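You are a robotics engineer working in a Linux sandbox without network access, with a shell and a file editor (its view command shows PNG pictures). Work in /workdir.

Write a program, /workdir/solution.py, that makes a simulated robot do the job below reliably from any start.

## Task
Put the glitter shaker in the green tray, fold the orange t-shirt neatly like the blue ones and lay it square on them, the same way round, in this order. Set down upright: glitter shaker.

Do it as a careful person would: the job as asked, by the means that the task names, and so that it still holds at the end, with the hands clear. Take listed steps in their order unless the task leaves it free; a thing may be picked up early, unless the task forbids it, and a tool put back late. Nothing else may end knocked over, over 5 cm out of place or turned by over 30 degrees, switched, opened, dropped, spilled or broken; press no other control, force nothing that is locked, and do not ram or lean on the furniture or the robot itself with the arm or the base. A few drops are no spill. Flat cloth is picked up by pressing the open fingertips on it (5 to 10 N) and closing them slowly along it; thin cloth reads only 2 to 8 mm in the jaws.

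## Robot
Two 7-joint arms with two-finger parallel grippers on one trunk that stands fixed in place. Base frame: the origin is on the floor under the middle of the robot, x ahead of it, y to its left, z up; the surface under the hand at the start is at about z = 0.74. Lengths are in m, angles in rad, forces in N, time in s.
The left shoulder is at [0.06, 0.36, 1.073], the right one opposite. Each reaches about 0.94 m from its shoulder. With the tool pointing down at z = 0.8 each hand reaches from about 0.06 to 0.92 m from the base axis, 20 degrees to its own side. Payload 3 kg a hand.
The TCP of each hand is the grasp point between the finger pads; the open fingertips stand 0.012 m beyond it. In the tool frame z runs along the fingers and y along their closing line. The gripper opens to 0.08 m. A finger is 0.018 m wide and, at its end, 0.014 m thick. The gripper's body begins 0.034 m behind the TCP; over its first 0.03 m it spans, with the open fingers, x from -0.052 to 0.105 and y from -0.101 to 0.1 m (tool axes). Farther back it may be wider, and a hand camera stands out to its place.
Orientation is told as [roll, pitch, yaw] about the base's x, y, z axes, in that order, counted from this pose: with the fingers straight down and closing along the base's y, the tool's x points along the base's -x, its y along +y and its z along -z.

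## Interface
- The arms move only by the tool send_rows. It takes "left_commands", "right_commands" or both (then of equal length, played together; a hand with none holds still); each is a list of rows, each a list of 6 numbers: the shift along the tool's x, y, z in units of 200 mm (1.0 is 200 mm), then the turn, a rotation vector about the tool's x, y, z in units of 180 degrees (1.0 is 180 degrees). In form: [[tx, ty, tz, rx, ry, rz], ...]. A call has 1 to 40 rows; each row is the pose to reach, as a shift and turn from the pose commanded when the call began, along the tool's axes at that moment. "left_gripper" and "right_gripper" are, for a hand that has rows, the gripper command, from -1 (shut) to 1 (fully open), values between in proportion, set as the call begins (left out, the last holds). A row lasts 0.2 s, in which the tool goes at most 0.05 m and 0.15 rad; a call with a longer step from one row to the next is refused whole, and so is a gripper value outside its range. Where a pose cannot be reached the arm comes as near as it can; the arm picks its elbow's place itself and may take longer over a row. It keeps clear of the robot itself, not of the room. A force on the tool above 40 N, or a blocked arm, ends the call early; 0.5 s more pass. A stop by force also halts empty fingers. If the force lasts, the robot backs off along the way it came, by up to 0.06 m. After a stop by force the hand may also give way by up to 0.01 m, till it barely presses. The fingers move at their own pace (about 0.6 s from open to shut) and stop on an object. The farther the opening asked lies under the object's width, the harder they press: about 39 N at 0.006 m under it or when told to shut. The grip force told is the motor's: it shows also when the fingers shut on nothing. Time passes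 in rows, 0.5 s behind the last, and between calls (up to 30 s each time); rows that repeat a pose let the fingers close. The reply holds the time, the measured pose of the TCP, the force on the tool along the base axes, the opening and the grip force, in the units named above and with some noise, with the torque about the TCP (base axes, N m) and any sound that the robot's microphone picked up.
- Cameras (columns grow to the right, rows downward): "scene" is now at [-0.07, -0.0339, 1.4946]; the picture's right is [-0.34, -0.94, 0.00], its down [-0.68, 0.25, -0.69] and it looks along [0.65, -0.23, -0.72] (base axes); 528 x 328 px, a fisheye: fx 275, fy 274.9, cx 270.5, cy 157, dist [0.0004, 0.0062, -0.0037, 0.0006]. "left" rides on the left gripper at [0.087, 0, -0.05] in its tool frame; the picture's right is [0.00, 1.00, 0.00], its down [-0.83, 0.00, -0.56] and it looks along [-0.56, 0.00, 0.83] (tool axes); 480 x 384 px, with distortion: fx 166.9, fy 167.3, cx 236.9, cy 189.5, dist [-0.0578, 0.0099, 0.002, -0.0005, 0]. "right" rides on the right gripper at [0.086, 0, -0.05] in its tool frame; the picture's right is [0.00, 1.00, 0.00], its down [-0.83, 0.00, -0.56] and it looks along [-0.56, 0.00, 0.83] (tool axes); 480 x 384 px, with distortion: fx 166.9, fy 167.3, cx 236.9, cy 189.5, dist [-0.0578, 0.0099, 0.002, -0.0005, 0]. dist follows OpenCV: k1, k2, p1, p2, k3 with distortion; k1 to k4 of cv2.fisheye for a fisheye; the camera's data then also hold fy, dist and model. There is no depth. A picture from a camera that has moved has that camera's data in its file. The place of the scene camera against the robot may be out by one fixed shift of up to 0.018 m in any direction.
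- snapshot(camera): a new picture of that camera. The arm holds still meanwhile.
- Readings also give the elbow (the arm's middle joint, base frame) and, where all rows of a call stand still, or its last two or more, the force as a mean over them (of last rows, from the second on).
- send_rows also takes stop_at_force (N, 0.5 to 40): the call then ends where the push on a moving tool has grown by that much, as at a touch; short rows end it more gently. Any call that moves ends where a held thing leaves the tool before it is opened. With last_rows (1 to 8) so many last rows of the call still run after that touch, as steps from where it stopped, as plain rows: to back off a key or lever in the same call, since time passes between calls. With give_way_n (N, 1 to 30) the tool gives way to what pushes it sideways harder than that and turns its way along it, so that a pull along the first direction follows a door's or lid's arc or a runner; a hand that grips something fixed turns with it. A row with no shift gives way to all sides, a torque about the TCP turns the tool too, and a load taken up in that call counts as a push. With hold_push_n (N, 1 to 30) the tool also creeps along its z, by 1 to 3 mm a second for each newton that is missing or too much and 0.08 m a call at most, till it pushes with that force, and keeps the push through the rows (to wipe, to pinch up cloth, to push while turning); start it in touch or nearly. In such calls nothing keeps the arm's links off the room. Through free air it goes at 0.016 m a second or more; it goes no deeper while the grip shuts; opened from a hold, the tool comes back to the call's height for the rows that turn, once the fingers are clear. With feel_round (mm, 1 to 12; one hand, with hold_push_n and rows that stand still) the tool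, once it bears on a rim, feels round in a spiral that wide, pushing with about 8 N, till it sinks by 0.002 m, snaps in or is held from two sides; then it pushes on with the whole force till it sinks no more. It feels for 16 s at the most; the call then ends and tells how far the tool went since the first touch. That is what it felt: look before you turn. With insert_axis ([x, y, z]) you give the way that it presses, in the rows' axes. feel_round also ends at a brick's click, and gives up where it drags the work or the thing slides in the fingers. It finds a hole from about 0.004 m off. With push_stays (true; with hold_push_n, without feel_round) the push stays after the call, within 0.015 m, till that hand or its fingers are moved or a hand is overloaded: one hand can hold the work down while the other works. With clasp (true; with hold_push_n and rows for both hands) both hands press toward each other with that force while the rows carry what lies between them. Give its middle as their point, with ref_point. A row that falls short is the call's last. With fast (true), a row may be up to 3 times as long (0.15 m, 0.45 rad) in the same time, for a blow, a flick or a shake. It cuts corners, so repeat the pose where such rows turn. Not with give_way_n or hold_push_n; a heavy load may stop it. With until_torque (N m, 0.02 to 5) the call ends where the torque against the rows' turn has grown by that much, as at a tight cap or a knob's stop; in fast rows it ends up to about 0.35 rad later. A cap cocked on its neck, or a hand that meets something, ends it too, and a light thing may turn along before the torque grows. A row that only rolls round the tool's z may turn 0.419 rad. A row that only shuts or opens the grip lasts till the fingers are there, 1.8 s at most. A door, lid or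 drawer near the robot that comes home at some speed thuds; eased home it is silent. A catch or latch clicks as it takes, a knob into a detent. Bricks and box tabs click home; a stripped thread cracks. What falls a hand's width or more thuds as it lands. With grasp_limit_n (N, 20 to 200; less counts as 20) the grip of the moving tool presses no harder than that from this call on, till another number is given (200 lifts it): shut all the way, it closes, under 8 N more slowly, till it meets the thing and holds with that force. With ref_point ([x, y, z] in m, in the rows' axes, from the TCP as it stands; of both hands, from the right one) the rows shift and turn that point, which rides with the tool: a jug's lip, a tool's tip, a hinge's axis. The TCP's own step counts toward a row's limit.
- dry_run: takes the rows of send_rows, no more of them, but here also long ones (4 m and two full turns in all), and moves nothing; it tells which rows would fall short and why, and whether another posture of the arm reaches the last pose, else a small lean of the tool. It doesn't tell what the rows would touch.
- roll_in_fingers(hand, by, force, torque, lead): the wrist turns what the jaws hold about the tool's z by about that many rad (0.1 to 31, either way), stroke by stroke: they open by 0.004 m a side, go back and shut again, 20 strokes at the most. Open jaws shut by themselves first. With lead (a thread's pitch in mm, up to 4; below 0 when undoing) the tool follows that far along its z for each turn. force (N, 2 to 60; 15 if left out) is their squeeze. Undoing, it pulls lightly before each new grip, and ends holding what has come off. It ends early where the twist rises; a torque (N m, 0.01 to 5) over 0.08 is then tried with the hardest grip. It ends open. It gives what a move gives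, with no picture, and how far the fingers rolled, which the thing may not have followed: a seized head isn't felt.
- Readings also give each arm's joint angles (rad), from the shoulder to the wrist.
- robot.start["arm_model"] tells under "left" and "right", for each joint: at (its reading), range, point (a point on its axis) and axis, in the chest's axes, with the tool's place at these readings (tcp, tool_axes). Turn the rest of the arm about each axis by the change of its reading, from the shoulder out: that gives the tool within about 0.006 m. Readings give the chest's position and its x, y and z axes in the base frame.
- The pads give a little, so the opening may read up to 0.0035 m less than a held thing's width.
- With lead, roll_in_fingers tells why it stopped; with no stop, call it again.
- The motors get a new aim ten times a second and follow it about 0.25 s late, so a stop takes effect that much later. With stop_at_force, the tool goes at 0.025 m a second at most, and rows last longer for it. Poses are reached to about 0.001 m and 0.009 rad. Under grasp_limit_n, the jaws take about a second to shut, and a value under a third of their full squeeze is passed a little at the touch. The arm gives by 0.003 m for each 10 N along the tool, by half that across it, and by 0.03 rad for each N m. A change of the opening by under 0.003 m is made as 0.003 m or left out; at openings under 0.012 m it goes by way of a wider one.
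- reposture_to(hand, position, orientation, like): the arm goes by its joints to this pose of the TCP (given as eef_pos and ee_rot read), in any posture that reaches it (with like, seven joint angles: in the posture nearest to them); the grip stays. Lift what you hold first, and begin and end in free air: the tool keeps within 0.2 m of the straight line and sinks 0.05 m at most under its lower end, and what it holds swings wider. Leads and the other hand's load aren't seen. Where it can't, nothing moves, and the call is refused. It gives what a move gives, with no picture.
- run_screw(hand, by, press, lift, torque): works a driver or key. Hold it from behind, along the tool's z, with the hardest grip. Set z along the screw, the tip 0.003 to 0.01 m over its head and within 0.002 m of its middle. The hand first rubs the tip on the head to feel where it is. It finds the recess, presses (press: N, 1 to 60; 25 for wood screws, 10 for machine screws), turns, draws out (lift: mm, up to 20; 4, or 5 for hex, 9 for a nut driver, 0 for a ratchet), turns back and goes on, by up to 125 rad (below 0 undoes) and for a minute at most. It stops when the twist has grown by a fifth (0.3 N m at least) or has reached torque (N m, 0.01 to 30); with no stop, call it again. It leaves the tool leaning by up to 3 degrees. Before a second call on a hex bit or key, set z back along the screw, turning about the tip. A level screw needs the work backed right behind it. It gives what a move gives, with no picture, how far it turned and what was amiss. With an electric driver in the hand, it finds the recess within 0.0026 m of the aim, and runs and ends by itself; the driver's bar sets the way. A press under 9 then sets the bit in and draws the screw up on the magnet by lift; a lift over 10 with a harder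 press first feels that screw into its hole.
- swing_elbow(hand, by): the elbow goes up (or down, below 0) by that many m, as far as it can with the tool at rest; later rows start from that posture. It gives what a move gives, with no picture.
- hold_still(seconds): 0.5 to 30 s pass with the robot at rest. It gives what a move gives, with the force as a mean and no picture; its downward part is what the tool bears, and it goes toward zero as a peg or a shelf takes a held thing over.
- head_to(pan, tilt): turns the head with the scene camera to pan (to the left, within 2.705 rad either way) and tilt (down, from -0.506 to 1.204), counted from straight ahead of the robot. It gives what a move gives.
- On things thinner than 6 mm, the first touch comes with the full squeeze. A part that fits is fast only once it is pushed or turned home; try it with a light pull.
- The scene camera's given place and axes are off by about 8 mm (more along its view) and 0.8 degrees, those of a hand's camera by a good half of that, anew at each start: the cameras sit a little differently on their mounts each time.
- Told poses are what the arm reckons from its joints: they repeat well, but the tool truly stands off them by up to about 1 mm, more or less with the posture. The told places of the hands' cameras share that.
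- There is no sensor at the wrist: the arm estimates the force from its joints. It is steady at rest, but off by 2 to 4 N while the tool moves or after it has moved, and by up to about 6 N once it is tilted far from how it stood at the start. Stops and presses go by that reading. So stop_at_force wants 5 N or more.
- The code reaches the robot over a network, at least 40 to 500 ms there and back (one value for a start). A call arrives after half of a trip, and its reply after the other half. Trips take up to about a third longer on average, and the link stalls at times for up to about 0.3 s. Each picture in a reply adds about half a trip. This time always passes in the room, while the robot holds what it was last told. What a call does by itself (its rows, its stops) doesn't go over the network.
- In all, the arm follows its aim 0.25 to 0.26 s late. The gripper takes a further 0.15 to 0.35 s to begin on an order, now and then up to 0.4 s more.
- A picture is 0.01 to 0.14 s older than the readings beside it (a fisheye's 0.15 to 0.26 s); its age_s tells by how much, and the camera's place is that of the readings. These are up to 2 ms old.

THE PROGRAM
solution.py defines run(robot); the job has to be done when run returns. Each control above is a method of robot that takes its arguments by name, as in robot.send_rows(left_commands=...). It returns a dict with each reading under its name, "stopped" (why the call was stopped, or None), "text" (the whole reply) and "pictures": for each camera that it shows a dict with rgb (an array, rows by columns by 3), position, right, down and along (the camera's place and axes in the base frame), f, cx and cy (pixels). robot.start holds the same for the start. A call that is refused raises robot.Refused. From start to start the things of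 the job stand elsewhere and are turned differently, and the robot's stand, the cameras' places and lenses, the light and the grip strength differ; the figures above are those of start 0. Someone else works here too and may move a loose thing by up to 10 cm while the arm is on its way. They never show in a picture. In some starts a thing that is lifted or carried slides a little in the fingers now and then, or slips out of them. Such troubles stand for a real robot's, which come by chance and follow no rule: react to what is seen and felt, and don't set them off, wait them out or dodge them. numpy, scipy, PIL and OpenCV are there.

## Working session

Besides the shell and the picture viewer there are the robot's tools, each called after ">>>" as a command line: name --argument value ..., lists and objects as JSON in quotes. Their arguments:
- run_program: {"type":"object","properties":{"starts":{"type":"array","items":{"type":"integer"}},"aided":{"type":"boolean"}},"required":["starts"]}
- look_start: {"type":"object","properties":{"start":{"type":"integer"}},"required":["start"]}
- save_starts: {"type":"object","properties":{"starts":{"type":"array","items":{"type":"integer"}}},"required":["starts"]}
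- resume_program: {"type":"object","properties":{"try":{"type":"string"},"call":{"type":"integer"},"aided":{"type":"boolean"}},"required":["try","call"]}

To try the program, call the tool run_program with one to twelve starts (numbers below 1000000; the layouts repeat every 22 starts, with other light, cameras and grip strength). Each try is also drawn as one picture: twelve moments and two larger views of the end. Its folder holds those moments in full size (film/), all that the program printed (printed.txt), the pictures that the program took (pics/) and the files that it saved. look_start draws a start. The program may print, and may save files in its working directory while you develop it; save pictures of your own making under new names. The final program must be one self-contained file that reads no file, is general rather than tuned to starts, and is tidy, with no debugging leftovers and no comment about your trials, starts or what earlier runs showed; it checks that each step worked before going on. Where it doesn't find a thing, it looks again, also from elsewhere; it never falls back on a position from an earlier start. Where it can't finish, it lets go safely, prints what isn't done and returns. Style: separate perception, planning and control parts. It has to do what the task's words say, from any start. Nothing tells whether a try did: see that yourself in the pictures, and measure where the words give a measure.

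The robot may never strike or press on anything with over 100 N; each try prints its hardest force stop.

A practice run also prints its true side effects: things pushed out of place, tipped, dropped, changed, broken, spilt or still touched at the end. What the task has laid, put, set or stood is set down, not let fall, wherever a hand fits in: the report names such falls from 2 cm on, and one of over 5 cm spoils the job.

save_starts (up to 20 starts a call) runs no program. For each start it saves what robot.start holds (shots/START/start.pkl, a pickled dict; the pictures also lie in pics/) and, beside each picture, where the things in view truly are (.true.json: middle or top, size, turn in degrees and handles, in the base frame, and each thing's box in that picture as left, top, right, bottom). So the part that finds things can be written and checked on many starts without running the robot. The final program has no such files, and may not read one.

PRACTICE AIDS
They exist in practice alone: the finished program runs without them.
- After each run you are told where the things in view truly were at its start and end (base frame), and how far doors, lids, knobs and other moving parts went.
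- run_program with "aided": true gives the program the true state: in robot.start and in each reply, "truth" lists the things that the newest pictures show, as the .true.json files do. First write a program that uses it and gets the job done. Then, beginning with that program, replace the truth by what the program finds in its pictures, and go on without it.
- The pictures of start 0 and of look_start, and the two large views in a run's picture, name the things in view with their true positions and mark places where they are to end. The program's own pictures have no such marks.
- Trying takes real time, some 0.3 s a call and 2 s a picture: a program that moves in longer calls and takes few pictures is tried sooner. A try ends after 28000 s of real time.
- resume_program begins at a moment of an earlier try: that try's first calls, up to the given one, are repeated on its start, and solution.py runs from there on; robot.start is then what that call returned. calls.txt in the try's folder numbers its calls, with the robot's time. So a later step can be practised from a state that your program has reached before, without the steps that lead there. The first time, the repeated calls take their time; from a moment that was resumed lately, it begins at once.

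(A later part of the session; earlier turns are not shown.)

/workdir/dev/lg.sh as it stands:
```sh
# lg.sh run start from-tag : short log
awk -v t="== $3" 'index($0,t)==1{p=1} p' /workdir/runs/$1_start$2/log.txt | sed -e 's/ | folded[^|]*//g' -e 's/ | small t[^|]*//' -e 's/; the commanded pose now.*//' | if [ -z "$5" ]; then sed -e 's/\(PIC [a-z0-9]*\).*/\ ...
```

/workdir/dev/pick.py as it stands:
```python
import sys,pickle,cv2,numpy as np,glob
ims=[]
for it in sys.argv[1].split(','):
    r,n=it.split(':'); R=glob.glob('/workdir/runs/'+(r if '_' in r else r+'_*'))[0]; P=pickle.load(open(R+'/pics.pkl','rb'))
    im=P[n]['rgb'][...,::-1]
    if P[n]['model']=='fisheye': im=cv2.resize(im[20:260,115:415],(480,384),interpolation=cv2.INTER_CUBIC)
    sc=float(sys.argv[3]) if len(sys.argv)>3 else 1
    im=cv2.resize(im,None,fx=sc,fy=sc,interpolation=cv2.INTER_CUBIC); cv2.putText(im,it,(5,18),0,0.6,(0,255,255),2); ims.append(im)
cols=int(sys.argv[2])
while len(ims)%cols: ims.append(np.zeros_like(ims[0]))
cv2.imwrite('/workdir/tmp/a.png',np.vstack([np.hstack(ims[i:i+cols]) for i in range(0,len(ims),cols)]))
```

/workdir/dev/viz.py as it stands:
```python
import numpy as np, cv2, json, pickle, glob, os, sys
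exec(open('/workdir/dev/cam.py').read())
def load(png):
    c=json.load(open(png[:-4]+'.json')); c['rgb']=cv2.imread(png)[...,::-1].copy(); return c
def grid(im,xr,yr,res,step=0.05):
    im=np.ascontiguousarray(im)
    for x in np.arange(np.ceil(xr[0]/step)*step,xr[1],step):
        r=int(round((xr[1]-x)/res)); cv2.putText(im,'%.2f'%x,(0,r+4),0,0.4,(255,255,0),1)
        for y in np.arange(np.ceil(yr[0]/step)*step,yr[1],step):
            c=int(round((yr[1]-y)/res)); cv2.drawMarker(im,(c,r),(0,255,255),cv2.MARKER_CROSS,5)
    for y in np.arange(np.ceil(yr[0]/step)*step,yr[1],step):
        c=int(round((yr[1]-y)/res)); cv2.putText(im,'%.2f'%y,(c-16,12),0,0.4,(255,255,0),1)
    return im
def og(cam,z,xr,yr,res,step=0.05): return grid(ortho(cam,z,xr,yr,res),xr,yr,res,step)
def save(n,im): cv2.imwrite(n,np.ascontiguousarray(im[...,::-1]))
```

View /workdir/tmp/b.png

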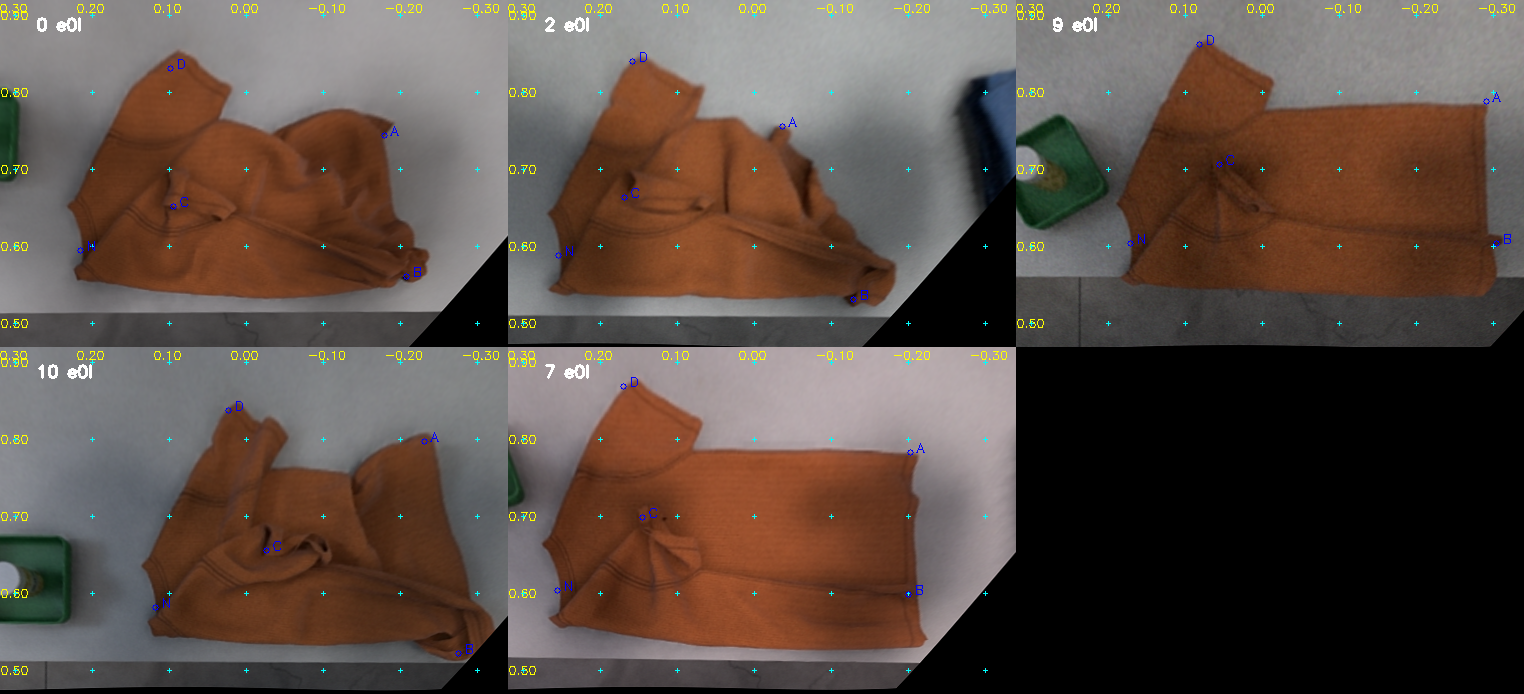

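```bash
cd /workdir; W=120 bash dev/lg.sh 037 3 b 24 t | grep PIC; W=130 bash dev/lg.sh 037 4 b 22 t; python3 dev/pick.py 037_start3:b4r,037_start4:b3l,037_start4:b4l 3; grep PIC runs/037_start{0,7}/log.txt | awk '{print $4}' | tr '\n' ' '; python3 dev/multi.py 037 0,2,7,9 d0s,d1s,d2s,d3s raw 0.7 4
```

```text
  5 PIC b0r glitter [0.651, -0.239, 0.766] -115.0 0 | shirt ABCD [[0.685, 0.155, 0.767], [0.662, 0.115, 0.742], [0.752, 
  8 PIC b1r glitter [0.651, -0.239, 0.766] -115.0 0 | shirt ABCD [[0.685, 0.155, 0.767], [0.662, 0.115, 0.742], [0.752, 
  17 PIC b2l glitter [0.621, -0.429, 1.013] -128.0 2 | shirt ABCD [[0.685, 0.155, 0.767], [0.662, 0.115, 0.742], [0.752,
  19 PIC b3l glitter [0.621, -0.429, 1.012] -128.0 2 | shirt ABCD [[0.685, 0.155, 0.767], [0.662, 0.115, 0.742], [0.752,
  21 PIC b4r glitter [0.621, -0.428, 1.012] -128.0 2 | shirt ABCD [[0.685, 0.155, 0.767], [0.662, 0.115, 0.742], [0.752,
  23 PIC b5r glitter [0.551, -0.288, 1.023] -128.0 2 | shirt ABCD [[0.685, 0.155, 0.767], [0.662, 0.115, 0.742], [0.752,
  25 PIC b6r glitter [0.701, -0.088, 1.022] -128.0 2 | shirt ABCD [[0.685, 0.155, 0.767], [0.662, 0.115, 0.742], [0.752,
== b call 4 real 6
  5 PIC b0r glitter [0.614, -0.151, 0.766] -164.0 0 | shirt ABCD [[0.739, 0.204, 0.767], [0.713, 0.166, 0.742], [0.813, 0.286, 0.7
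  6 t6 n1 r[0.6194, -0.44, 1.0199] F[-1.8, -1.2, 1.7] w0.08
  7 PIC b1l glitter [0.614, -0.151, 0.766] -164.0 0 | shirt ABCD [[0.739, 0.204, 0.767], [0.713, 0.166, 0.742], [0.813, 0.286, 0.7
  8 t10 n14 l[0.6101, -0.1474, 0.8492] F[-1.8, -1.6, -0.5] w0.08
  9 PIC b2l glitter [0.614, -0.151, 0.766] -164.0 0 | shirt ABCD [[0.739, 0.204, 0.767], [0.713, 0.166, 0.742], [0.813, 0.286, 0.7
  10 t12 n5 l[0.6144, -0.1517, 0.7741] F[-1.2, -1.2, -0.8] w0.08
  11 t15 n1 l[0.6148, -0.1524, 0.7743] F[-1.5, -0.3, 2.3] w0.0349
  12 t19 n14 l[0.7697, 0.3452, 0.8391] F[-0.7, -1.3, -0.7] w0.0349
  13 t20 n2 l[0.7696, 0.3455, 0.8082] F[-0.8, -0.7, -1.7] w0.0349
  14 t22 n9 l[0.7697, 0.3459, 0.7784] F[1.2, -1.6, -1.0] w0.0349
  >> stopped in row 9 (left hand): the force on the tool changed by as much as was asked
  15 t24 n1 l[0.7697, 0.3459, 0.7783] F[0.9, -1.7, -1.5] w0.058
  16 t26 n5 l[0.7697, 0.3454, 0.8881] F[-1.3, 0.0, -0.8] w0.058
  17 t27 n3 l[0.7066, 0.3453, 0.9689] F[-0.1, -0.9, -1.9] w0.08
  18 PIC b3l glitter [0.707, 0.323, 0.962] -165.0 3 | shirt ABCD [[0.739, 0.204, 0.767], [0.713, 0.166, 0.742], [0.813, 0.286, 0.7
  19 PIC b4l glitter [0.707, 0.323, 0.962] -165.0 3 | shirt ABCD [[0.739, 0.204, 0.767], [0.713, 0.166, 0.742], [0.813, 0.286, 0.7
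  20 PIC b5r glitter [0.707, 0.323, 0.962] -165.0 3 | shirt ABCD [[0.739, 0.204, 0.767], [0.713, 0.166, 0.742], [0.813, 0.286, 0.7
  21 t29 n4 r[0.5495, -0.3002, 1.0294] F[0.3, -3.2, 0.3] w0.08
  22 PIC b6r glitter [0.707, 0.323, 0.962] -165.0 3 | shirt ABCD [[0.739, 0.204, 0.767], [0.713, 0.166, 0.742], [0.813, 0.286, 0.7
  23 t31 n6 r[0.6995, -0.0994, 1.0298] F[0.7, -1.9, 0.3] w0.08
  24 PIC b7r glitter [0.707, 0.323, 0.961] -165.0 3 | shirt ABCD [[0.739, 0.204, 0.767], [0.713, 0.166, 0.742], [0.813, 0.286, 0.7
a0l a1r b0r b1r b2l b3l b4l b5l c0s c1l c2s c3l c4r c5s c6s c7r d0s d1s d2s d3s e0l e1r a0l a1r b0r b1r b2l b3l b4l b5l b6r b7r b8r c0s c1l c2s c3l c4r c5s c6s c7r d0s d1s d2s d3s e0l e1r 
```

View /workdir/tmp/a.png

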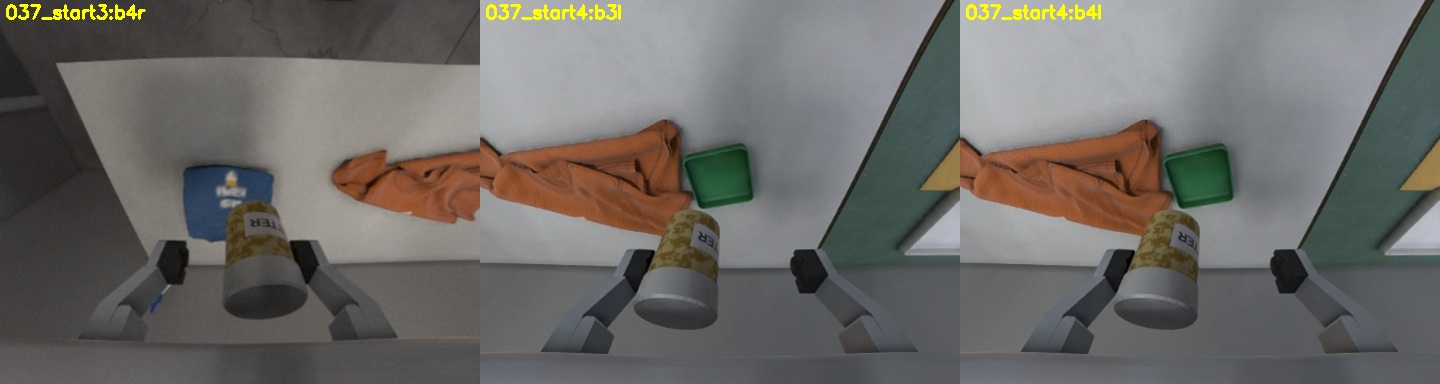

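View /workdir/tmp/b.png

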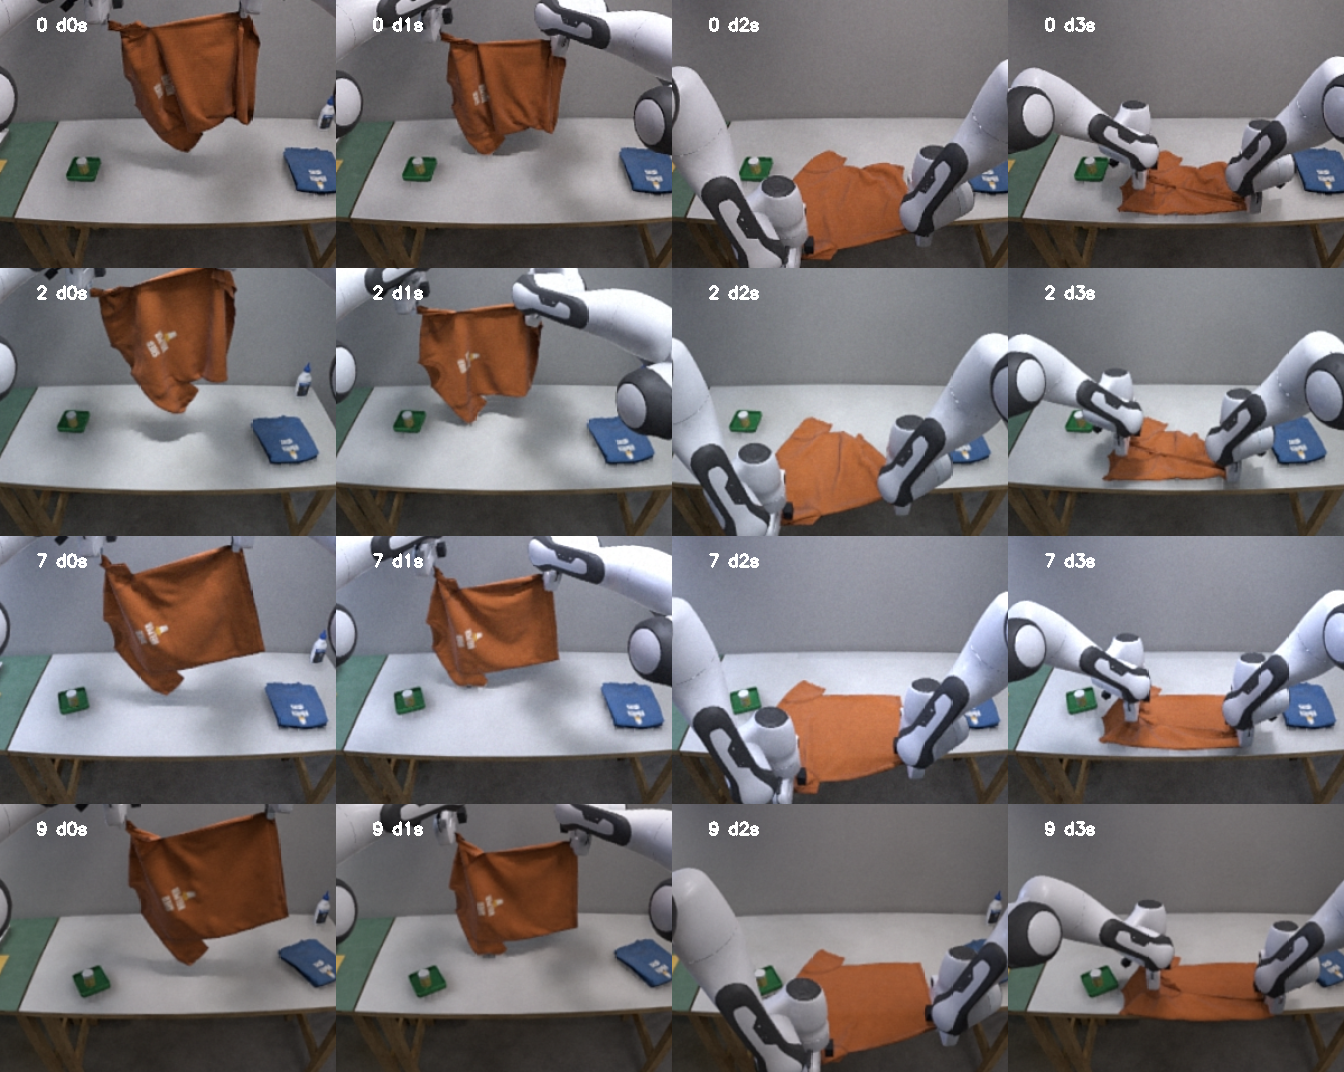

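```bash
cd /workdir; ls; wc -l src/*.py dev/*.py | tail -70; cat dev/b.sh; cat dev/t1.py; cat src/a_geom.py
```

```text
dev
pics
runs
shots
solution.py
src
start0
tmp
  119 src/a_geom.py
  179 src/b_see.py
  174 src/c_plan.py
  144 src/d_ctrl.py
  163 src/e_job.py
   63 src/z_dev.py
  103 dev/base.py
   42 dev/cam.py
   19 dev/dbg.py
   24 dev/e1.py
   30 dev/e10.py
   19 dev/e11.py
   22 dev/e12.py
   35 dev/e13.py
   31 dev/e14.py
   19 dev/e15.py
    9 dev/e16.py
   13 dev/e17.py
   25 dev/e18.py
   24 dev/e19.py
   16 dev/e2.py
   22 dev/e20.py
   17 dev/e21.py
   32 dev/e22.py
   36 dev/e23.py
    9 dev/e24.py
    5 dev/e25.py
   17 dev/e26.py
   14 dev/e27.py
   14 dev/e28.py
   29 dev/e29.py
   50 dev/e3.py
   33 dev/e30.py
   19 dev/e4.py
   25 dev/e5.py
   32 dev/e6.py
   32 dev/e7.py
   34 dev/e8.py
   38 dev/e9.py
   27 dev/kin.py
   29 dev/multi.py
   17 dev/ov.py
   11 dev/pick.py
   13 dev/sheet.py
    8 dev/t1.py
   31 dev/util.py
   15 dev/viz.py
 1882 total
cd /workdir; cat src/a_geom.py src/b_see.py src/c_plan.py src/d_ctrl.py src/e_job.py src/z_dev.py dev/$1.py > solution.py; python3 -m pyflakes solution.py 2>/dev/null | head; python3 -c "exec(open('solution.py').read())"; date
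def run(robot):
    global LAY_SLANT
    v=START%4
    if v==1: SIDE_HOLD['left']=np.array([0.368,0.255])
    if v==2: LAY_SLANT=(0.52,0.22,0.55)
    if v==3: LAY_SLANT=(0.38,0.17,0.2)
    FILM.update('cd')
    dev_run(robot, [('a','survey'),('b','place_shaker'),('c','spread_shirt'),('d','fold_near_side'),('e',overview)])
"""Put the glitter shaker in the green tray, then fold the orange t-shirt onto the blue ones.

The shirt is shaken out by its sleeves and laid face down across the table, both sides are
folded in, and the strip is lifted by its shoulders and folded in half as it is laid on the pile.
The pile is slid within reach of both hands for that and slid back afterwards.
"""
import cv2
import numpy as np
from scipy.optimize import least_squares
from scipy.spatial.transform import Rotation

HANDS = ("left", "right")
QUARTER = np.pi / 2
TABLE = 0.74
SHAKER_HEIGHT, SHAKER_RADIUS = 0.052, 0.019
TRAY_RIM = TABLE + 0.025
PILE_TOP, PILE_LONG, PILE_WIDE = TABLE + 0.041, 0.232, 0.21


class Trouble(Exception):
    """A step did not work."""


# ---------------------------------------------------------------- geometry

def at(point, z):
    return np.array([point[0], point[1], z], float)


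def way(angle):
    return np.array([np.cos(angle), np.sin(angle)])


def bearing(vector):
    return float(np.arctan2(vector[1], vector[0]))


def length(vector):
    return float(np.linalg.norm(vector))


def wrap(angle):
    return (angle + np.pi) % (2 * np.pi) - np.pi


class Frame:
    """A place and a heading on the table: u runs along the heading, v to its left."""

    def __init__(self, origin, angle):
        self.origin, self.angle = np.array(origin[:2], float), float(angle)
        self.axes = np.array([way(angle), way(angle + QUARTER)])

    def point(self, u, v=0.0):
        return self.origin + u * self.axes[0] + v * self.axes[1]

    def world(self, points):
        return self.origin + np.asarray(points, float) @ self.axes

    def local(self, points):
        return (np.asarray(points, float) - self.origin) @ self.axes.T


def resample(polygon, spacing=0.002):
    closed = np.vstack([polygon, polygon[:1]])
    run = np.r_[0, np.cumsum(np.linalg.norm(np.diff(closed, axis=0), axis=1))]
    marks = np.arange(0, run[-1], spacing)
    return np.stack([np.interp(marks, run, closed[:, k]) for k in (0, 1)], 1)


def box(frame, long, wide):
    return resample(frame.world(np.array([[1, 1], [-1, 1], [-1, -1], [1, -1]]) * [long / 2, wide / 2]), 0.01)


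def area(polygon):
    return cv2.contourArea(polygon.astype(np.float32))


def middle(polygon):
    m = cv2.moments((polygon * 1000).astype(np.float32))
    return np.array([m["m10"], m["m01"]]) / m["m00"] / 1000


def main_axis(polygon, near):
    """The direction in which a shape is longest, the way round that lies closer to near."""
    m = cv2.moments((polygon * 1000).astype(np.float32))
    angle = 0.5 * np.arctan2(2 * m["mu11"], m["mu20"] - m["mu02"])
    return near + wrap(2 * (angle - near)) / 2


def gap(point, polygon):
    """Distance from a point to a shape, below zero inside it."""
    return -cv2.pointPolygonTest(polygon.astype(np.float32), (float(point[0]), float(point[1])), True)


def tip(polygon, angle, depth=0.003):
    """The point of a shape that lies farthest in a direction."""
    out = polygon @ way(angle)
    return polygon[out > out.max() - depth].mean(0)


def fit_line(x, y, tolerance):
    """Slope and offset of the line that most of the points follow."""
    fit = least_squares(lambda p: p[0] * x + p[1] - y, [0.0, np.median(y)], loss="cauchy", f_scale=tolerance)
    return fit.x


# Tool axes with the fingers straight down and closing along the base's y.
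DOWN = np.diag([-1.0, 1.0, -1.0])


def attitude(yaw, lean=(0.0, 0.0)):
    """Fingers down, turned by yaw, then leant so that their tips point along the level vector lean."""
    turn = Rotation.from_rotvec([lean[1], -lean[0], 0.0]) * Rotation.from_rotvec([0.0, 0.0, yaw])
    return turn.as_matrix() @ DOWN


def tool_axes(reading, hand):
    return Rotation.from_euler("xyz", reading[hand + "_ee_rot"]).as_matrix() @ DOWN
```

```bash
cd /workdir; cat src/b_see.py
```

```text
# ---------------------------------------------------------------- perception

# The middle between the open finger pads, in the axes of a hand camera that sits true on its mount.
PADS_MIDDLE = np.array([0.0, 0.0422, 0.0937])
PADS_APART = 0.092


class View:
    """One picture of a hand camera, with shapes read off it as outlines on a level plane."""

    def __init__(self, picture, shift=(0.0, 0.0, 0.0)):
        self.rgb = picture["rgb"]
        self.axes = np.array([picture[k] for k in ("right", "down", "along")], float)
        self.shift = np.array(shift, float)
        self.eye = np.array(picture["position"], float) + self.shift @ self.axes
        self.lens = np.array([[picture["f"], 0, picture["cx"]], [0, picture["fy"], picture["cy"]], [0, 0, 1.0]])
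        self.dist = np.array(picture["dist"], float)
        rows, columns = self.rgb.shape[:2]
        self.pixels = np.stack(np.meshgrid(np.arange(columns), np.arange(rows)), -1).astype(float)
        self.pad_row = int(self.image_of([PADS_MIDDLE - self.shift])[0, 1]) - 25
        self.colour = self.balanced()

    def image_of(self, seen):
        points = np.asarray(seen, float).reshape(-1, 1, 3)
        return cv2.projectPoints(points, np.zeros(3), np.zeros(3), self.lens, self.dist)[0].reshape(-1, 2)

    def project(self, points):
        return self.image_of((np.asarray(points, float) - self.eye) @ self.axes.T)

    def sights(self, pixels):
        flat = cv2.undistortPoints(np.asarray(pixels, float).reshape(-1, 1, 2), self.lens, self.dist).reshape(-1, 2)
        return np.c_[flat, np.ones(len(flat))]

    def on_plane(self, pixels, z):
        rays = self.sights(pixels) @ self.axes
        return self.eye[:2] + rays[:, :2] * ((z - self.eye[2]) / np.minimum(rays[:, 2], -1e-3))[:, None]

    def balanced(self):
        """The picture in units of the table top's colour, which is the brightest wide grey in it."""
        image = cv2.GaussianBlur(self.rgb.astype(np.float32), (0, 0), 0.7)
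        sample = image[:self.pad_row:3, ::3].reshape(-1, 3)
        grey = sample[np.ptp(sample, axis=1) < 0.3 * sample.max(1)]
        if len(grey) < 50:
            return image / image.mean()
        light = grey.sum(1)
        return image / np.median(grey[light >= np.percentile(light, 70)], axis=0)

    def score(self, name):
        """Above zero where a pixel has the named colour."""
        r, g, b = np.moveaxis(self.colour, -1, 0)
        total = r + g + b + 0.1
        if name == "orange":
            return np.minimum((r - b) / total - 0.16, (r - g) / total - 0.10)
        if name == "blue":
            return np.minimum((b - r) / total - 0.11, (b - g) / total - 0.04)
        if name == "green":
            return np.minimum((g - r) / total - 0.17, (g - b) / total - 0.10)
        return np.minimum.reduce([(g - b) / total - 0.065, (r - g) / total + 0.01, 0.11 - (r - g) / total])

    def shapes(self, name, z, least):
        """Outlines of the patches of a colour, largest first, each with whether it is seen whole."""
        score = cv2.resize(self.score(name)[:self.pad_row], None, fx=2, fy=2, interpolation=cv2.INTER_LINEAR)
        mask = cv2.morphologyEx((score > 0).astype(np.uint8), cv2.MORPH_OPEN, np.ones((5, 5), np.uint8))
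        found = []
        for contour in cv2.findContours(mask, cv2.RETR_EXTERNAL, cv2.CHAIN_APPROX_NONE)[0]:
            contour = contour.reshape(-1, 2)
            outline = self.on_plane(contour / 2.0 - 0.25, z)
            if len(contour) > 12 and np.abs(outline).max() < 2.5 and area(outline) > least:
                whole = contour.min() > 1 and (contour.max(0) < np.array(mask.shape[::-1]) - 2).all()
                found.append((resample(outline), bool(whole)))
        return sorted(found, key=lambda shape: -area(shape[0]))

    def sample(self, points):
        pixels = self.project(points.reshape(-1, 3)).reshape(*points.shape[:-1], 2).astype(np.float32)
        values = cv2.remap(self.colour, pixels[..., 0], pixels[..., 1], cv2.INTER_LINEAR)
        seen = (pixels > 0).all(-1) & (pixels[..., 0] < self.rgb.shape[1] - 1) & (pixels[..., 1] < self.pad_row)
        return values, seen


def camera_shift(picture):
    """How far a hand camera sits off its told place, from where it shows the open finger pads."""
    view = View(picture)
    light = cv2.GaussianBlur(view.rgb.max(2).astype(np.float32), (0, 0), 0.8)
    across = np.array([PADS_APART / 2, 0.0, 0.0])
    pads = []
    for u, v in view.image_of([PADS_MIDDLE - across, PADS_MIDDLE + across]).round().astype(int):
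        patch = light[v - 40:v + 41, u - 36:u + 37]
        black = np.percentile(patch, 5)
        mask = (patch < black + max(10.0, 0.28 * (np.median(patch) - black))).astype(np.uint8)
        mask = cv2.morphologyEx(mask, cv2.MORPH_CLOSE, np.ones((3, 3), np.uint8))
        mask = cv2.morphologyEx(mask, cv2.MORPH_OPEN, cv2.getStructuringElement(cv2.MORPH_ELLIPSE, (7, 7)))
        count, _, stats, centres = cv2.connectedComponentsWithStats(mask)
        if count < 2:
            return None
        k = 1 + np.argmax(stats[1:, cv2.CC_STAT_AREA])
        if not 600 < stats[k, cv2.CC_STAT_AREA] < 1450 or stats[k, cv2.CC_STAT_HEIGHT] > 50:
            return None
        pads.append(centres[k] + [u - 36, v - 40])
    first, second = view.sights(pads)
    return PADS_MIDDLE - (first + second) / 2 * PADS_APART / (second[0] - first[0])


def table_edge(views):
    """The table's near edge as x = slope * y + offset: where the dark floor ends."""
    found = []
    xs = np.arange(0.40, 0.72, 0.002)
    for view in views:
        ys = view.eye[1] + np.arange(-0.25, 0.25, 0.01)
        grid = np.stack([*np.meshgrid(xs, ys), np.full((len(ys), len(xs)), TABLE)], -1)
        values, seen = view.sample(grid)
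        light = values.min(-1)
        for y, row, known in zip(ys, light, seen):
            rise = np.where(known[8:] & known[:-8], np.log((row[8:] + 0.05) / (row[:-8] + 0.05)), 0.0)
            strong = np.flatnonzero(rise > 0.45)
            if len(strong):
                span = slice(strong[0], strong[0] + 14)
                found.append((y, xs[span][np.argmax(np.diff(row[span]))] + 0.001))
    if len(found) < 20:
        return None
    y, x = np.array(found).T
    return fit_line(y, x, 0.002)


def find_tray(view):
    for outline, whole in view.shapes("green", TRAY_RIM - 0.005, 0.006):
        centre, size, angle = cv2.minAreaRect(outline.astype(np.float32))
        if whole and 0.09 < min(size) and max(size) < 0.15:
            return Frame(centre, np.radians(angle))
    return None


def find_shaker(view, edge, floor=TABLE):
    """The foot of the standing shaker, from the gold of the side that faces the camera."""
    prints = [outline for name in ("blue", "orange") for outline, _ in view.shapes(name, TABLE + 0.02, 0.01)]
    for outline, whole in view.shapes("gold", floor + 0.002, 0.0002):
        spokes = outline - view.eye[:2]
        ahead = bearing(spokes.mean(0))
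        sides = wrap(np.arctan2(spokes[:, 1], spokes[:, 0]) - ahead)
        distance = np.linalg.norm(spokes, axis=1).min() + SHAKER_RADIUS
        foot = view.eye[:2] + distance * way(ahead + (sides.min() + sides.max()) / 2)
        wide = 2 * distance * np.sin(np.ptp(sides) / 2)
        on_table = edge + 0.01 < foot[0] < edge + 0.55 and -0.75 < foot[1] < 0.62
        if whole and on_table and 0.026 < wide < 0.048 and all(gap(foot, other) > -0.02 for other in prints):
            return foot
    return None


def find_pile(view):
    """The top shirt of the pile, headed toward its collar, which lies away from the robot."""
    for outline, whole in view.shapes("blue", PILE_TOP - 0.006, 0.03):
        if whole:
            frame, long, _ = square_up(outline)
            return Frame(frame.point((PILE_LONG - long) / 2), frame.angle)
    return None


def square_up(outline, near=0.0):
    """The frame, length and width of the rectangle that the sides of a folded shirt follow."""
    angle = np.radians(cv2.minAreaRect(outline.astype(np.float32))[2])
    frame = Frame(middle(outline), near + wrap(4 * (angle - near)) / 4)
    for _ in range(3):
        points = frame.local(outline)
        half = np.abs(points).max(0)
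        offsets, turns = np.zeros((2, 2)), []
        for k in (0, 1):
            for j, side in enumerate((-1, 1)):
                edge = points[(side * points[:, k] > 0.5 * half[k]) & (np.abs(points[:, 1 - k]) < 0.7 * half[1 - k])]
                slope, offsets[k, j] = fit_line(edge[:, 1 - k], edge[:, k], 0.003)
                if (k, side) != (0, 1):
                    turns.append(slope if k else -slope)
        frame = Frame(frame.world(offsets.mean(1)), frame.angle + np.mean(turns))
    return (frame, *np.ptp(offsets, axis=1))


def find_shirt(view, z=TABLE + 0.006):
    shapes = view.shapes("orange", z, 0.012)
    return shapes[0] if shapes else (None, False)
```

```bash
cd /workdir; cat src/c_plan.py src/d_ctrl.py
```

```text
# ---------------------------------------------------------------- planning

SHOULDER = {"left": np.array([0.06, 0.36, 1.073]), "right": np.array([0.06, -0.36, 1.073])}
WRIST_REACH, WRIST_BACK, WRIST_OFFSET = 0.705, 0.207, 0.088
UPRIGHT_REACH = 0.79
OPEN = 0.08
CLEAR = TABLE + 0.13

# Places on the flat shirt: u from the hem toward the neck, v toward the side that is folded first.
SHIRT_LONG, SHIRT_HALF, SLEEVE_OUT = 0.467, 0.16, 0.26
SLEEVE_SPAN = 0.47
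SIDE_HOLD = {"left": np.array([0.35, 0.252]), "right": np.array([0.012, 0.15])}
STRIP_WIDE = 0.185
LAY_SLANT = (0.38, 0.17, 0.45)
FOLD_ARC = 0.7


class Pose:
    """A place of the TCP with a yaw and a lean; without a lean, the least that reaches is taken."""

    def __init__(self, place, yaw, lean=None):
        self.place, self.yaw = np.array(place, float), float(yaw)
        self.lean = None if lean is None else np.array(lean, float)

    def shifted(self, level=(0.0, 0.0), up=0.0):
        return Pose(self.place + at(level, up), self.yaw, self.lean)


def reach(hand, point):
    return length(np.asarray(point)[:2] - SHOULDER[hand][:2])


def lean_for(hand, place, toward=None):
    """The least lean, toward a bearing or else away from the shoulder, with which a hand gets to a place."""
    toward = way(bearing(place - SHOULDER[hand]) if toward is None else toward)
    angles = np.arange(0.0, 1.2, 0.005)
    axes = np.c_[np.outer(np.sin(angles), toward), -np.cos(angles)]
    wrists = place - WRIST_BACK * axes - SHOULDER[hand]
    along = (wrists * axes).sum(1)
    stretch = np.hypot(along, np.linalg.norm(wrists - along[:, None] * axes, axis=1) - WRIST_OFFSET)
    return toward * angles[np.argmax(stretch <= max(WRIST_REACH, stretch.min()))]


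def touching(hand, point, yaw, opening, lean=None, floor=TABLE):
    """The pose in which both open fingertips press on cloth; a lean keeps them level with each other."""
    if lean is None:
        place = at(point, floor + 0.014)
        outward = yaw if np.cos(yaw - bearing(place - SHOULDER[hand])) > 0 else yaw + np.pi
        lean = lean_for(hand, place, outward)
    up = attitude(yaw, lean)[2]
    below = 0.009 * abs(up[0]) + (opening / 2 + 0.014) * abs(up[1]) - 0.012 * up[2]
    return Pose(at(point, floor + 0.001 + below), yaw, lean)


def lean_over(point, yaw, shaker):
    """The lean that lifts the camera side of a hand on the table above the shaker, if that stands under it."""
    out, beside = Frame(point, yaw + np.pi).local(shaker)
    if not 0.0 < out < 0.14 or abs(beside) > 0.135:
        return None
    return -way(yaw) * min(np.arctan2(0.018, out - SHAKER_RADIUS), 0.45)


def look_pose(hand, point, height, yaw=0.0, ahead=0.0):
    """The pose that has the hand's camera over a point, or short of it by ahead."""
    return Pose(at(point + (0.087 - ahead) * way(yaw), height), yaw)


def clearance(points, obstacles):
    return min([gap(point, shape) for point in points for shape in obstacles] + [1.0])


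def shaker_grasp(hand, foot, obstacles, tilt):
    """The grasp from above whose open fingers keep farthest from the other things."""
    outward = bearing(at(foot, 0.0) - SHOULDER[hand])
    inward = -1.0 if hand == "left" else 1.0
    tilt = max(tilt, length(lean_for(hand, at(foot, TABLE + 0.034))))
    yaws = outward + np.arange(-0.5, 0.51, 0.25) if tilt else inward * np.arange(-0.5, 2.1, 0.25)

    def merit(yaw):
        fingers = [foot + side * 0.047 * way(yaw + QUARTER) for side in (-1, 1)]
        return min(clearance(fingers, obstacles), 0.03) - 0.003 * abs(yaw)

    yaw = max(yaws, key=merit)
    return Pose(at(foot, TABLE + 0.034), yaw, tilt * way(yaw))


def handover_spot(edge, obstacles, start):
    """A free place on the table that both hands reach upright."""
    spots = [np.array([x, y]) for x in np.arange(edge + 0.04, 0.8, 0.01) for y in np.arange(-0.3, 0.3, 0.01)]
    spots = [spot for spot in spots if max(reach(hand, spot) for hand in HANDS) < UPRIGHT_REACH]
    return max(spots, key=lambda spot: min(clearance([spot], obstacles), spot[0] - edge, 0.07)
               - 0.02 * length(spot - start))


def sleeve_pinch(hand, outline, angle, shaker):
    """The pinch on the sleeve that ends the heap on this hand's side; angle runs from right to left."""
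    if hand == "left":
        point = Frame(tip(outline, angle), angle).point(-0.005, 0.005)
        return touching(hand, point, angle - np.pi, 0.04, lean_over(point, angle - np.pi, shaker))
    point = Frame(tip(outline, angle + np.pi, 0.008), angle).point(0.019, 0.002)
    return touching(hand, point, angle, 0.052, lean_for(hand, at(point, TABLE + 0.014), angle + np.pi))


def abreast(x, y, z, apart, **more):
    """Both hands side by side, cameras outward."""
    return dict(left=Pose([x, y + apart / 2, z], -QUARTER), right=Pose([x, y - apart / 2, z], QUARTER), **more)


def shake_out(y, edge):
    """From the heap up until the shirt hangs by its sleeves, then down with the hem at the table's edge."""
    x = edge + 0.07
    return [abreast(0.68, y, TABLE + 0.43, SLEEVE_SPAN),
            abreast(x, y, TABLE + 0.43, SLEEVE_SPAN, step=0.03, hold=2),
            abreast(x, y, TABLE + 0.38, SLEEVE_SPAN, step=0.03),
            abreast(min(x + 0.28, 0.86), y, TABLE + 0.10 + max(0.0, x - 0.58), SLEEVE_SPAN)]


def hem_pinch(outline):
    """The pinch on the left corner of a hem that lies toward the robot."""
    corner = tip(outline, 0.75 * np.pi)
    hem = outline[(outline[:, 1] < corner[1] - 0.03) & (outline[:, 1] > corner[1] - 0.2)
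                  & (outline[:, 0] < corner[0] + 0.05)]
    angle = -np.arctan(fit_line(hem[:, 1], hem[:, 0], 0.003)[0]) if len(hem) > 20 else 0.0
    return touching("right", Frame(corner, angle).point(0.013, -0.013), angle, 0.04)


def folding_place(edge, tray):
    """Where the flat shirt is to lie: collar toward the tray, the far sleeve within the left hand's reach."""
    neck = box(tray, 0.11, 0.11)[:, 1].min() - 0.025
    sleeve_y = neck - SHIRT_LONG + 0.34
    sleeve_x = SHOULDER["left"][0] + np.sqrt(0.855**2 - (SHOULDER["left"][1] - sleeve_y)**2) + 0.035
    return Frame([min(edge + 0.02 + STRIP_WIDE / 2, sleeve_x - SLEEVE_OUT), neck - SHIRT_LONG], QUARTER)


def side_held(shirt, slant, landed, slack=0.0, **more):
    """Hands on one sleeve and hem corner, with the shirt lying flat up to a slanted line and hanging from there."""
    rise = np.array([-np.sin(slant), np.cos(slant)])
    poses = {}
    for hand, yaw in zip(HANDS, (-QUARTER, QUARTER)):
        height = (SIDE_HOLD[hand] - [SHIRT_LONG / 2, landed]) @ rise
        poses[hand] = Pose(at(shirt.world(SIDE_HOLD[hand] - rise * height), TABLE + 0.005 + height + slack), yaw)
    return dict(poses, **more)


def fold_over(shirt, held, crease, yaws):
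    """Arcs that take held places of the shirt over a crease that runs along it."""
    stages = []
    for angle in (0.7, 1.3, 1.9, 2.4, 2.9):
        stage = {}
        for hand, (u, v) in held.items():
            radius = v - crease
            height = max(0.005 + FOLD_ARC * abs(radius) * np.sin(angle), 0.028)
            stage[hand] = Pose(at(shirt.point(u, crease + radius * np.cos(angle)), TABLE + height), yaws[hand])
        stages.append(stage)
    return stages


def lay_sideways(shirt):
    """From the first lay up into a hang by one side, then down across the table and over that side's crease."""
    span = SIDE_HOLD["left"] - SIDE_HOLD["right"]
    lower = length(span) * way(bearing(span) - LAY_SLANT[0])
    y = shirt.point(SIDE_HOLD["left"][0] + 0.04)[1]
    hang = dict(left=Pose([0.72, y, TABLE + 0.54], -QUARTER),
                right=Pose([0.72, y - lower[0], TABLE + 0.54 - lower[1]], QUARTER), hold=2)
    flat = {hand: Pose(at(shirt.world(SIDE_HOLD[hand]), TABLE + 0.03), yaw)
            for hand, yaw in zip(HANDS, (-QUARTER, QUARTER))}
    rise = [dict(left=Pose([0.82, y, TABLE + 0.24], -QUARTER), right=Pose([0.57, y - 0.17, TABLE + 0.21], 0.5)),
            dict(left=Pose([0.76, y, TABLE + 0.41], -QUARTER), right=Pose([0.62, y - 0.29, TABLE + 0.38], 1.1)), hang]
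    lay = [side_held(shirt, LAY_SLANT[1], -0.27, 0.05, step=0.035, hold=2), side_held(shirt, LAY_SLANT[1], -0.22, 0.03),
           side_held(shirt, LAY_SLANT[2], -0.10), side_held(shirt, LAY_SLANT[2], -0.03),
           side_held(shirt, LAY_SLANT[2] / 2, 0.05), side_held(shirt, 0.0, 0.105), dict(flat, step=0.03)]
    return rise, lay, fold_over(shirt, SIDE_HOLD, STRIP_WIDE / 2, dict(left=-QUARTER, right=QUARTER))


# ---------------------------------------------------------------- control

class Arms:
    """Moves the hands through poses, and keeps the pose last commanded and the last readings."""

    def __init__(self, robot):
        self.robot = robot
        self.reading = robot.start
        self.pose = {}
        for hand in HANDS:
            self.adopt(hand)

    def adopt(self, hand):
        axes = tool_axes(self.reading, hand)
        fingers = axes[:, 2]
        lean = way(bearing(fingers)) * np.arctan2(length(fingers[:2]), -fingers[2])
        level = Rotation.from_rotvec([-lean[1], lean[0], 0.0]).as_matrix() @ axes
        usual = -1.2 if hand == "left" else 1.2
        self.pose[hand] = Pose(self.reading[hand + "_eef_pos"], usual + wrap(bearing(-level[:, 0]) - usual), lean)

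    def width(self, hand):
        return self.reading[hand + "_grip_width"]

    def rows(self, hand, path):
        start = self.pose[hand]
        back = attitude(start.yaw, start.lean).T
        return [np.r_[back @ (pose.place - start.place) / 0.2,
                      Rotation.from_matrix(back @ attitude(pose.yaw, pose.lean)).as_rotvec() / np.pi].tolist()
                for pose in path]

    def play(self, paths, grip=None, **options):
        """Sends the paths; returns why they ended early, or None."""
        for first in range(0, len(next(iter(paths.values()))), 40):
            parts = {hand: path[first:first + 40] for hand, path in paths.items()}
            call = {hand + "_commands": self.rows(hand, part) for hand, part in parts.items()}
            for hand, opening in (grip or {}).items():
                call[hand + "_gripper"] = float(np.clip(2 * opening / OPEN - 1, -1, 1))
            self.reading = self.robot.send_rows(**call, **options)
            ended = self.reading["stopped"] or ("out of reach" if "approached as far" in self.reading["text"] else None)
            for hand, part in parts.items():
                if ended:
                    self.adopt(hand)
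                else:
                    self.pose[hand] = part[-1]
            if ended:
                return str(ended)
        return None

    def trace(self, stages, step, hands):
        now = {hand: self.pose[hand] for hand in HANDS if hand in hands or any(hand in stage for stage in stages)}
        paths = {hand: [] for hand in now}
        for stage in stages:
            goal = {hand: stage.get(hand, now[hand]) for hand in now}
            goal = {hand: Pose(g.place, g.yaw, lean_for(hand, g.place) if g.lean is None else g.lean)
                    for hand, g in goal.items()}
            count = max(max(length(goal[hand].place - a.place) / stage.get("step", step),
                            np.hypot(goal[hand].yaw - a.yaw, length(goal[hand].lean - a.lean)) / 0.135)
                        for hand, a in now.items())
            for hand, a in now.items():
                b = goal[hand]
                for s in np.linspace(0, 1, int(count) + 2)[1:]:
                    paths[hand].append(Pose(a.place + s * (b.place - a.place), a.yaw + s * (b.yaw - a.yaw),
                                            a.lean + s * (b.lean - a.lean)))
                paths[hand] += [b] * stage.get("hold", 0)
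            now = goal
        return paths

    def attempt(self, *stages, step=0.047, grip=None, **options):
        return self.play(self.trace(stages, step, grip or {}), grip, **options)

    def move(self, *stages, **options):
        ended = self.attempt(*stages, **options)
        if ended:
            raise Trouble("a move ended early: " + ended)

    def grip(self, openings, **options):
        return self.play({hand: [self.pose[hand]] for hand in openings}, openings, **options)

    def raised(self, by, hands=HANDS, level=(0.0, 0.0)):
        return {hand: self.pose[hand].shifted(level, by) for hand in hands}

    def press(self, poses):
        """Sets fingertips on cloth, and trims their height till the arm gives as it does under some 7 N."""
        self.move({hand: pose.shifted(up=0.012) for hand, pose in poses.items()}, dict(poses, step=0.006), step=0.035)
        for _ in range(3):
            give = {hand: self.reading[hand + "_eef_pos"][2] - self.pose[hand].place[2] for hand in poses}
            trim = {hand: self.pose[hand].shifted(up=np.clip(by - 0.0022, -0.002, 0.004))
                    for hand, by in give.items() if abs(by - 0.0022) > 0.0009}
            if not trim:
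                break
            self.move(trim)

    def holds_cloth(self, hand):
        return 0.0014 < self.width(hand) < 0.02

    def pinch(self, poses):
        """Pinches up cloth under the open fingers; returns the hands that got none."""
        self.press(poses)
        self.grip({hand: 0.0 for hand in poses})
        self.attempt(self.raised(0.015, poses), step=0.01)
        return [hand for hand in poses if not self.holds_cloth(hand)]

    def carry(self, *stages, step=0.04):
        """Moves cloth that is held in both hands."""
        self.move(*stages, step=step)
        if not all(self.holds_cloth(hand) for hand in HANDS):
            raise Trouble("the shirt slipped out of the fingers")

    def let_go(self, hands, level=(0.0, 0.0)):
        self.grip({hand: 0.03 for hand in hands})
        self.move(self.raised(0.01, hands, level), self.raised(0.09, hands, level), step=0.035)


class Eyes:
    """Takes pictures with the hand cameras, each corrected for how it sits on its mount."""

    def __init__(self, robot, arms):
        self.robot, self.arms = robot, arms
        self.shifts = {hand: [] for hand in HANDS}
        for hand in HANDS:
            self.calibrate(hand, robot.start["pictures"].get(hand))

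    def calibrate(self, hand, picture):
        if picture and self.arms.width(hand) > OPEN - 0.001 and len(self.shifts[hand]) < 5:
            shift = camera_shift(picture)
            if shift is not None:
                self.shifts[hand].append(shift)

    def view(self, hand):
        picture = self.robot.snapshot(camera=hand)["pictures"][hand]
        self.calibrate(hand, picture)
        return View(picture, np.median(self.shifts[hand] or [np.zeros(3)], axis=0))

    def search(self, what, find, places):
        """Looks from one pose after the other till find has an answer."""
        for hand, pose in places:
            if pose is not None:
                self.arms.move({hand: pose})
            found = find(self.view(hand))
            if found is not None:
                return found
        raise Trouble("cannot find " + what)
```

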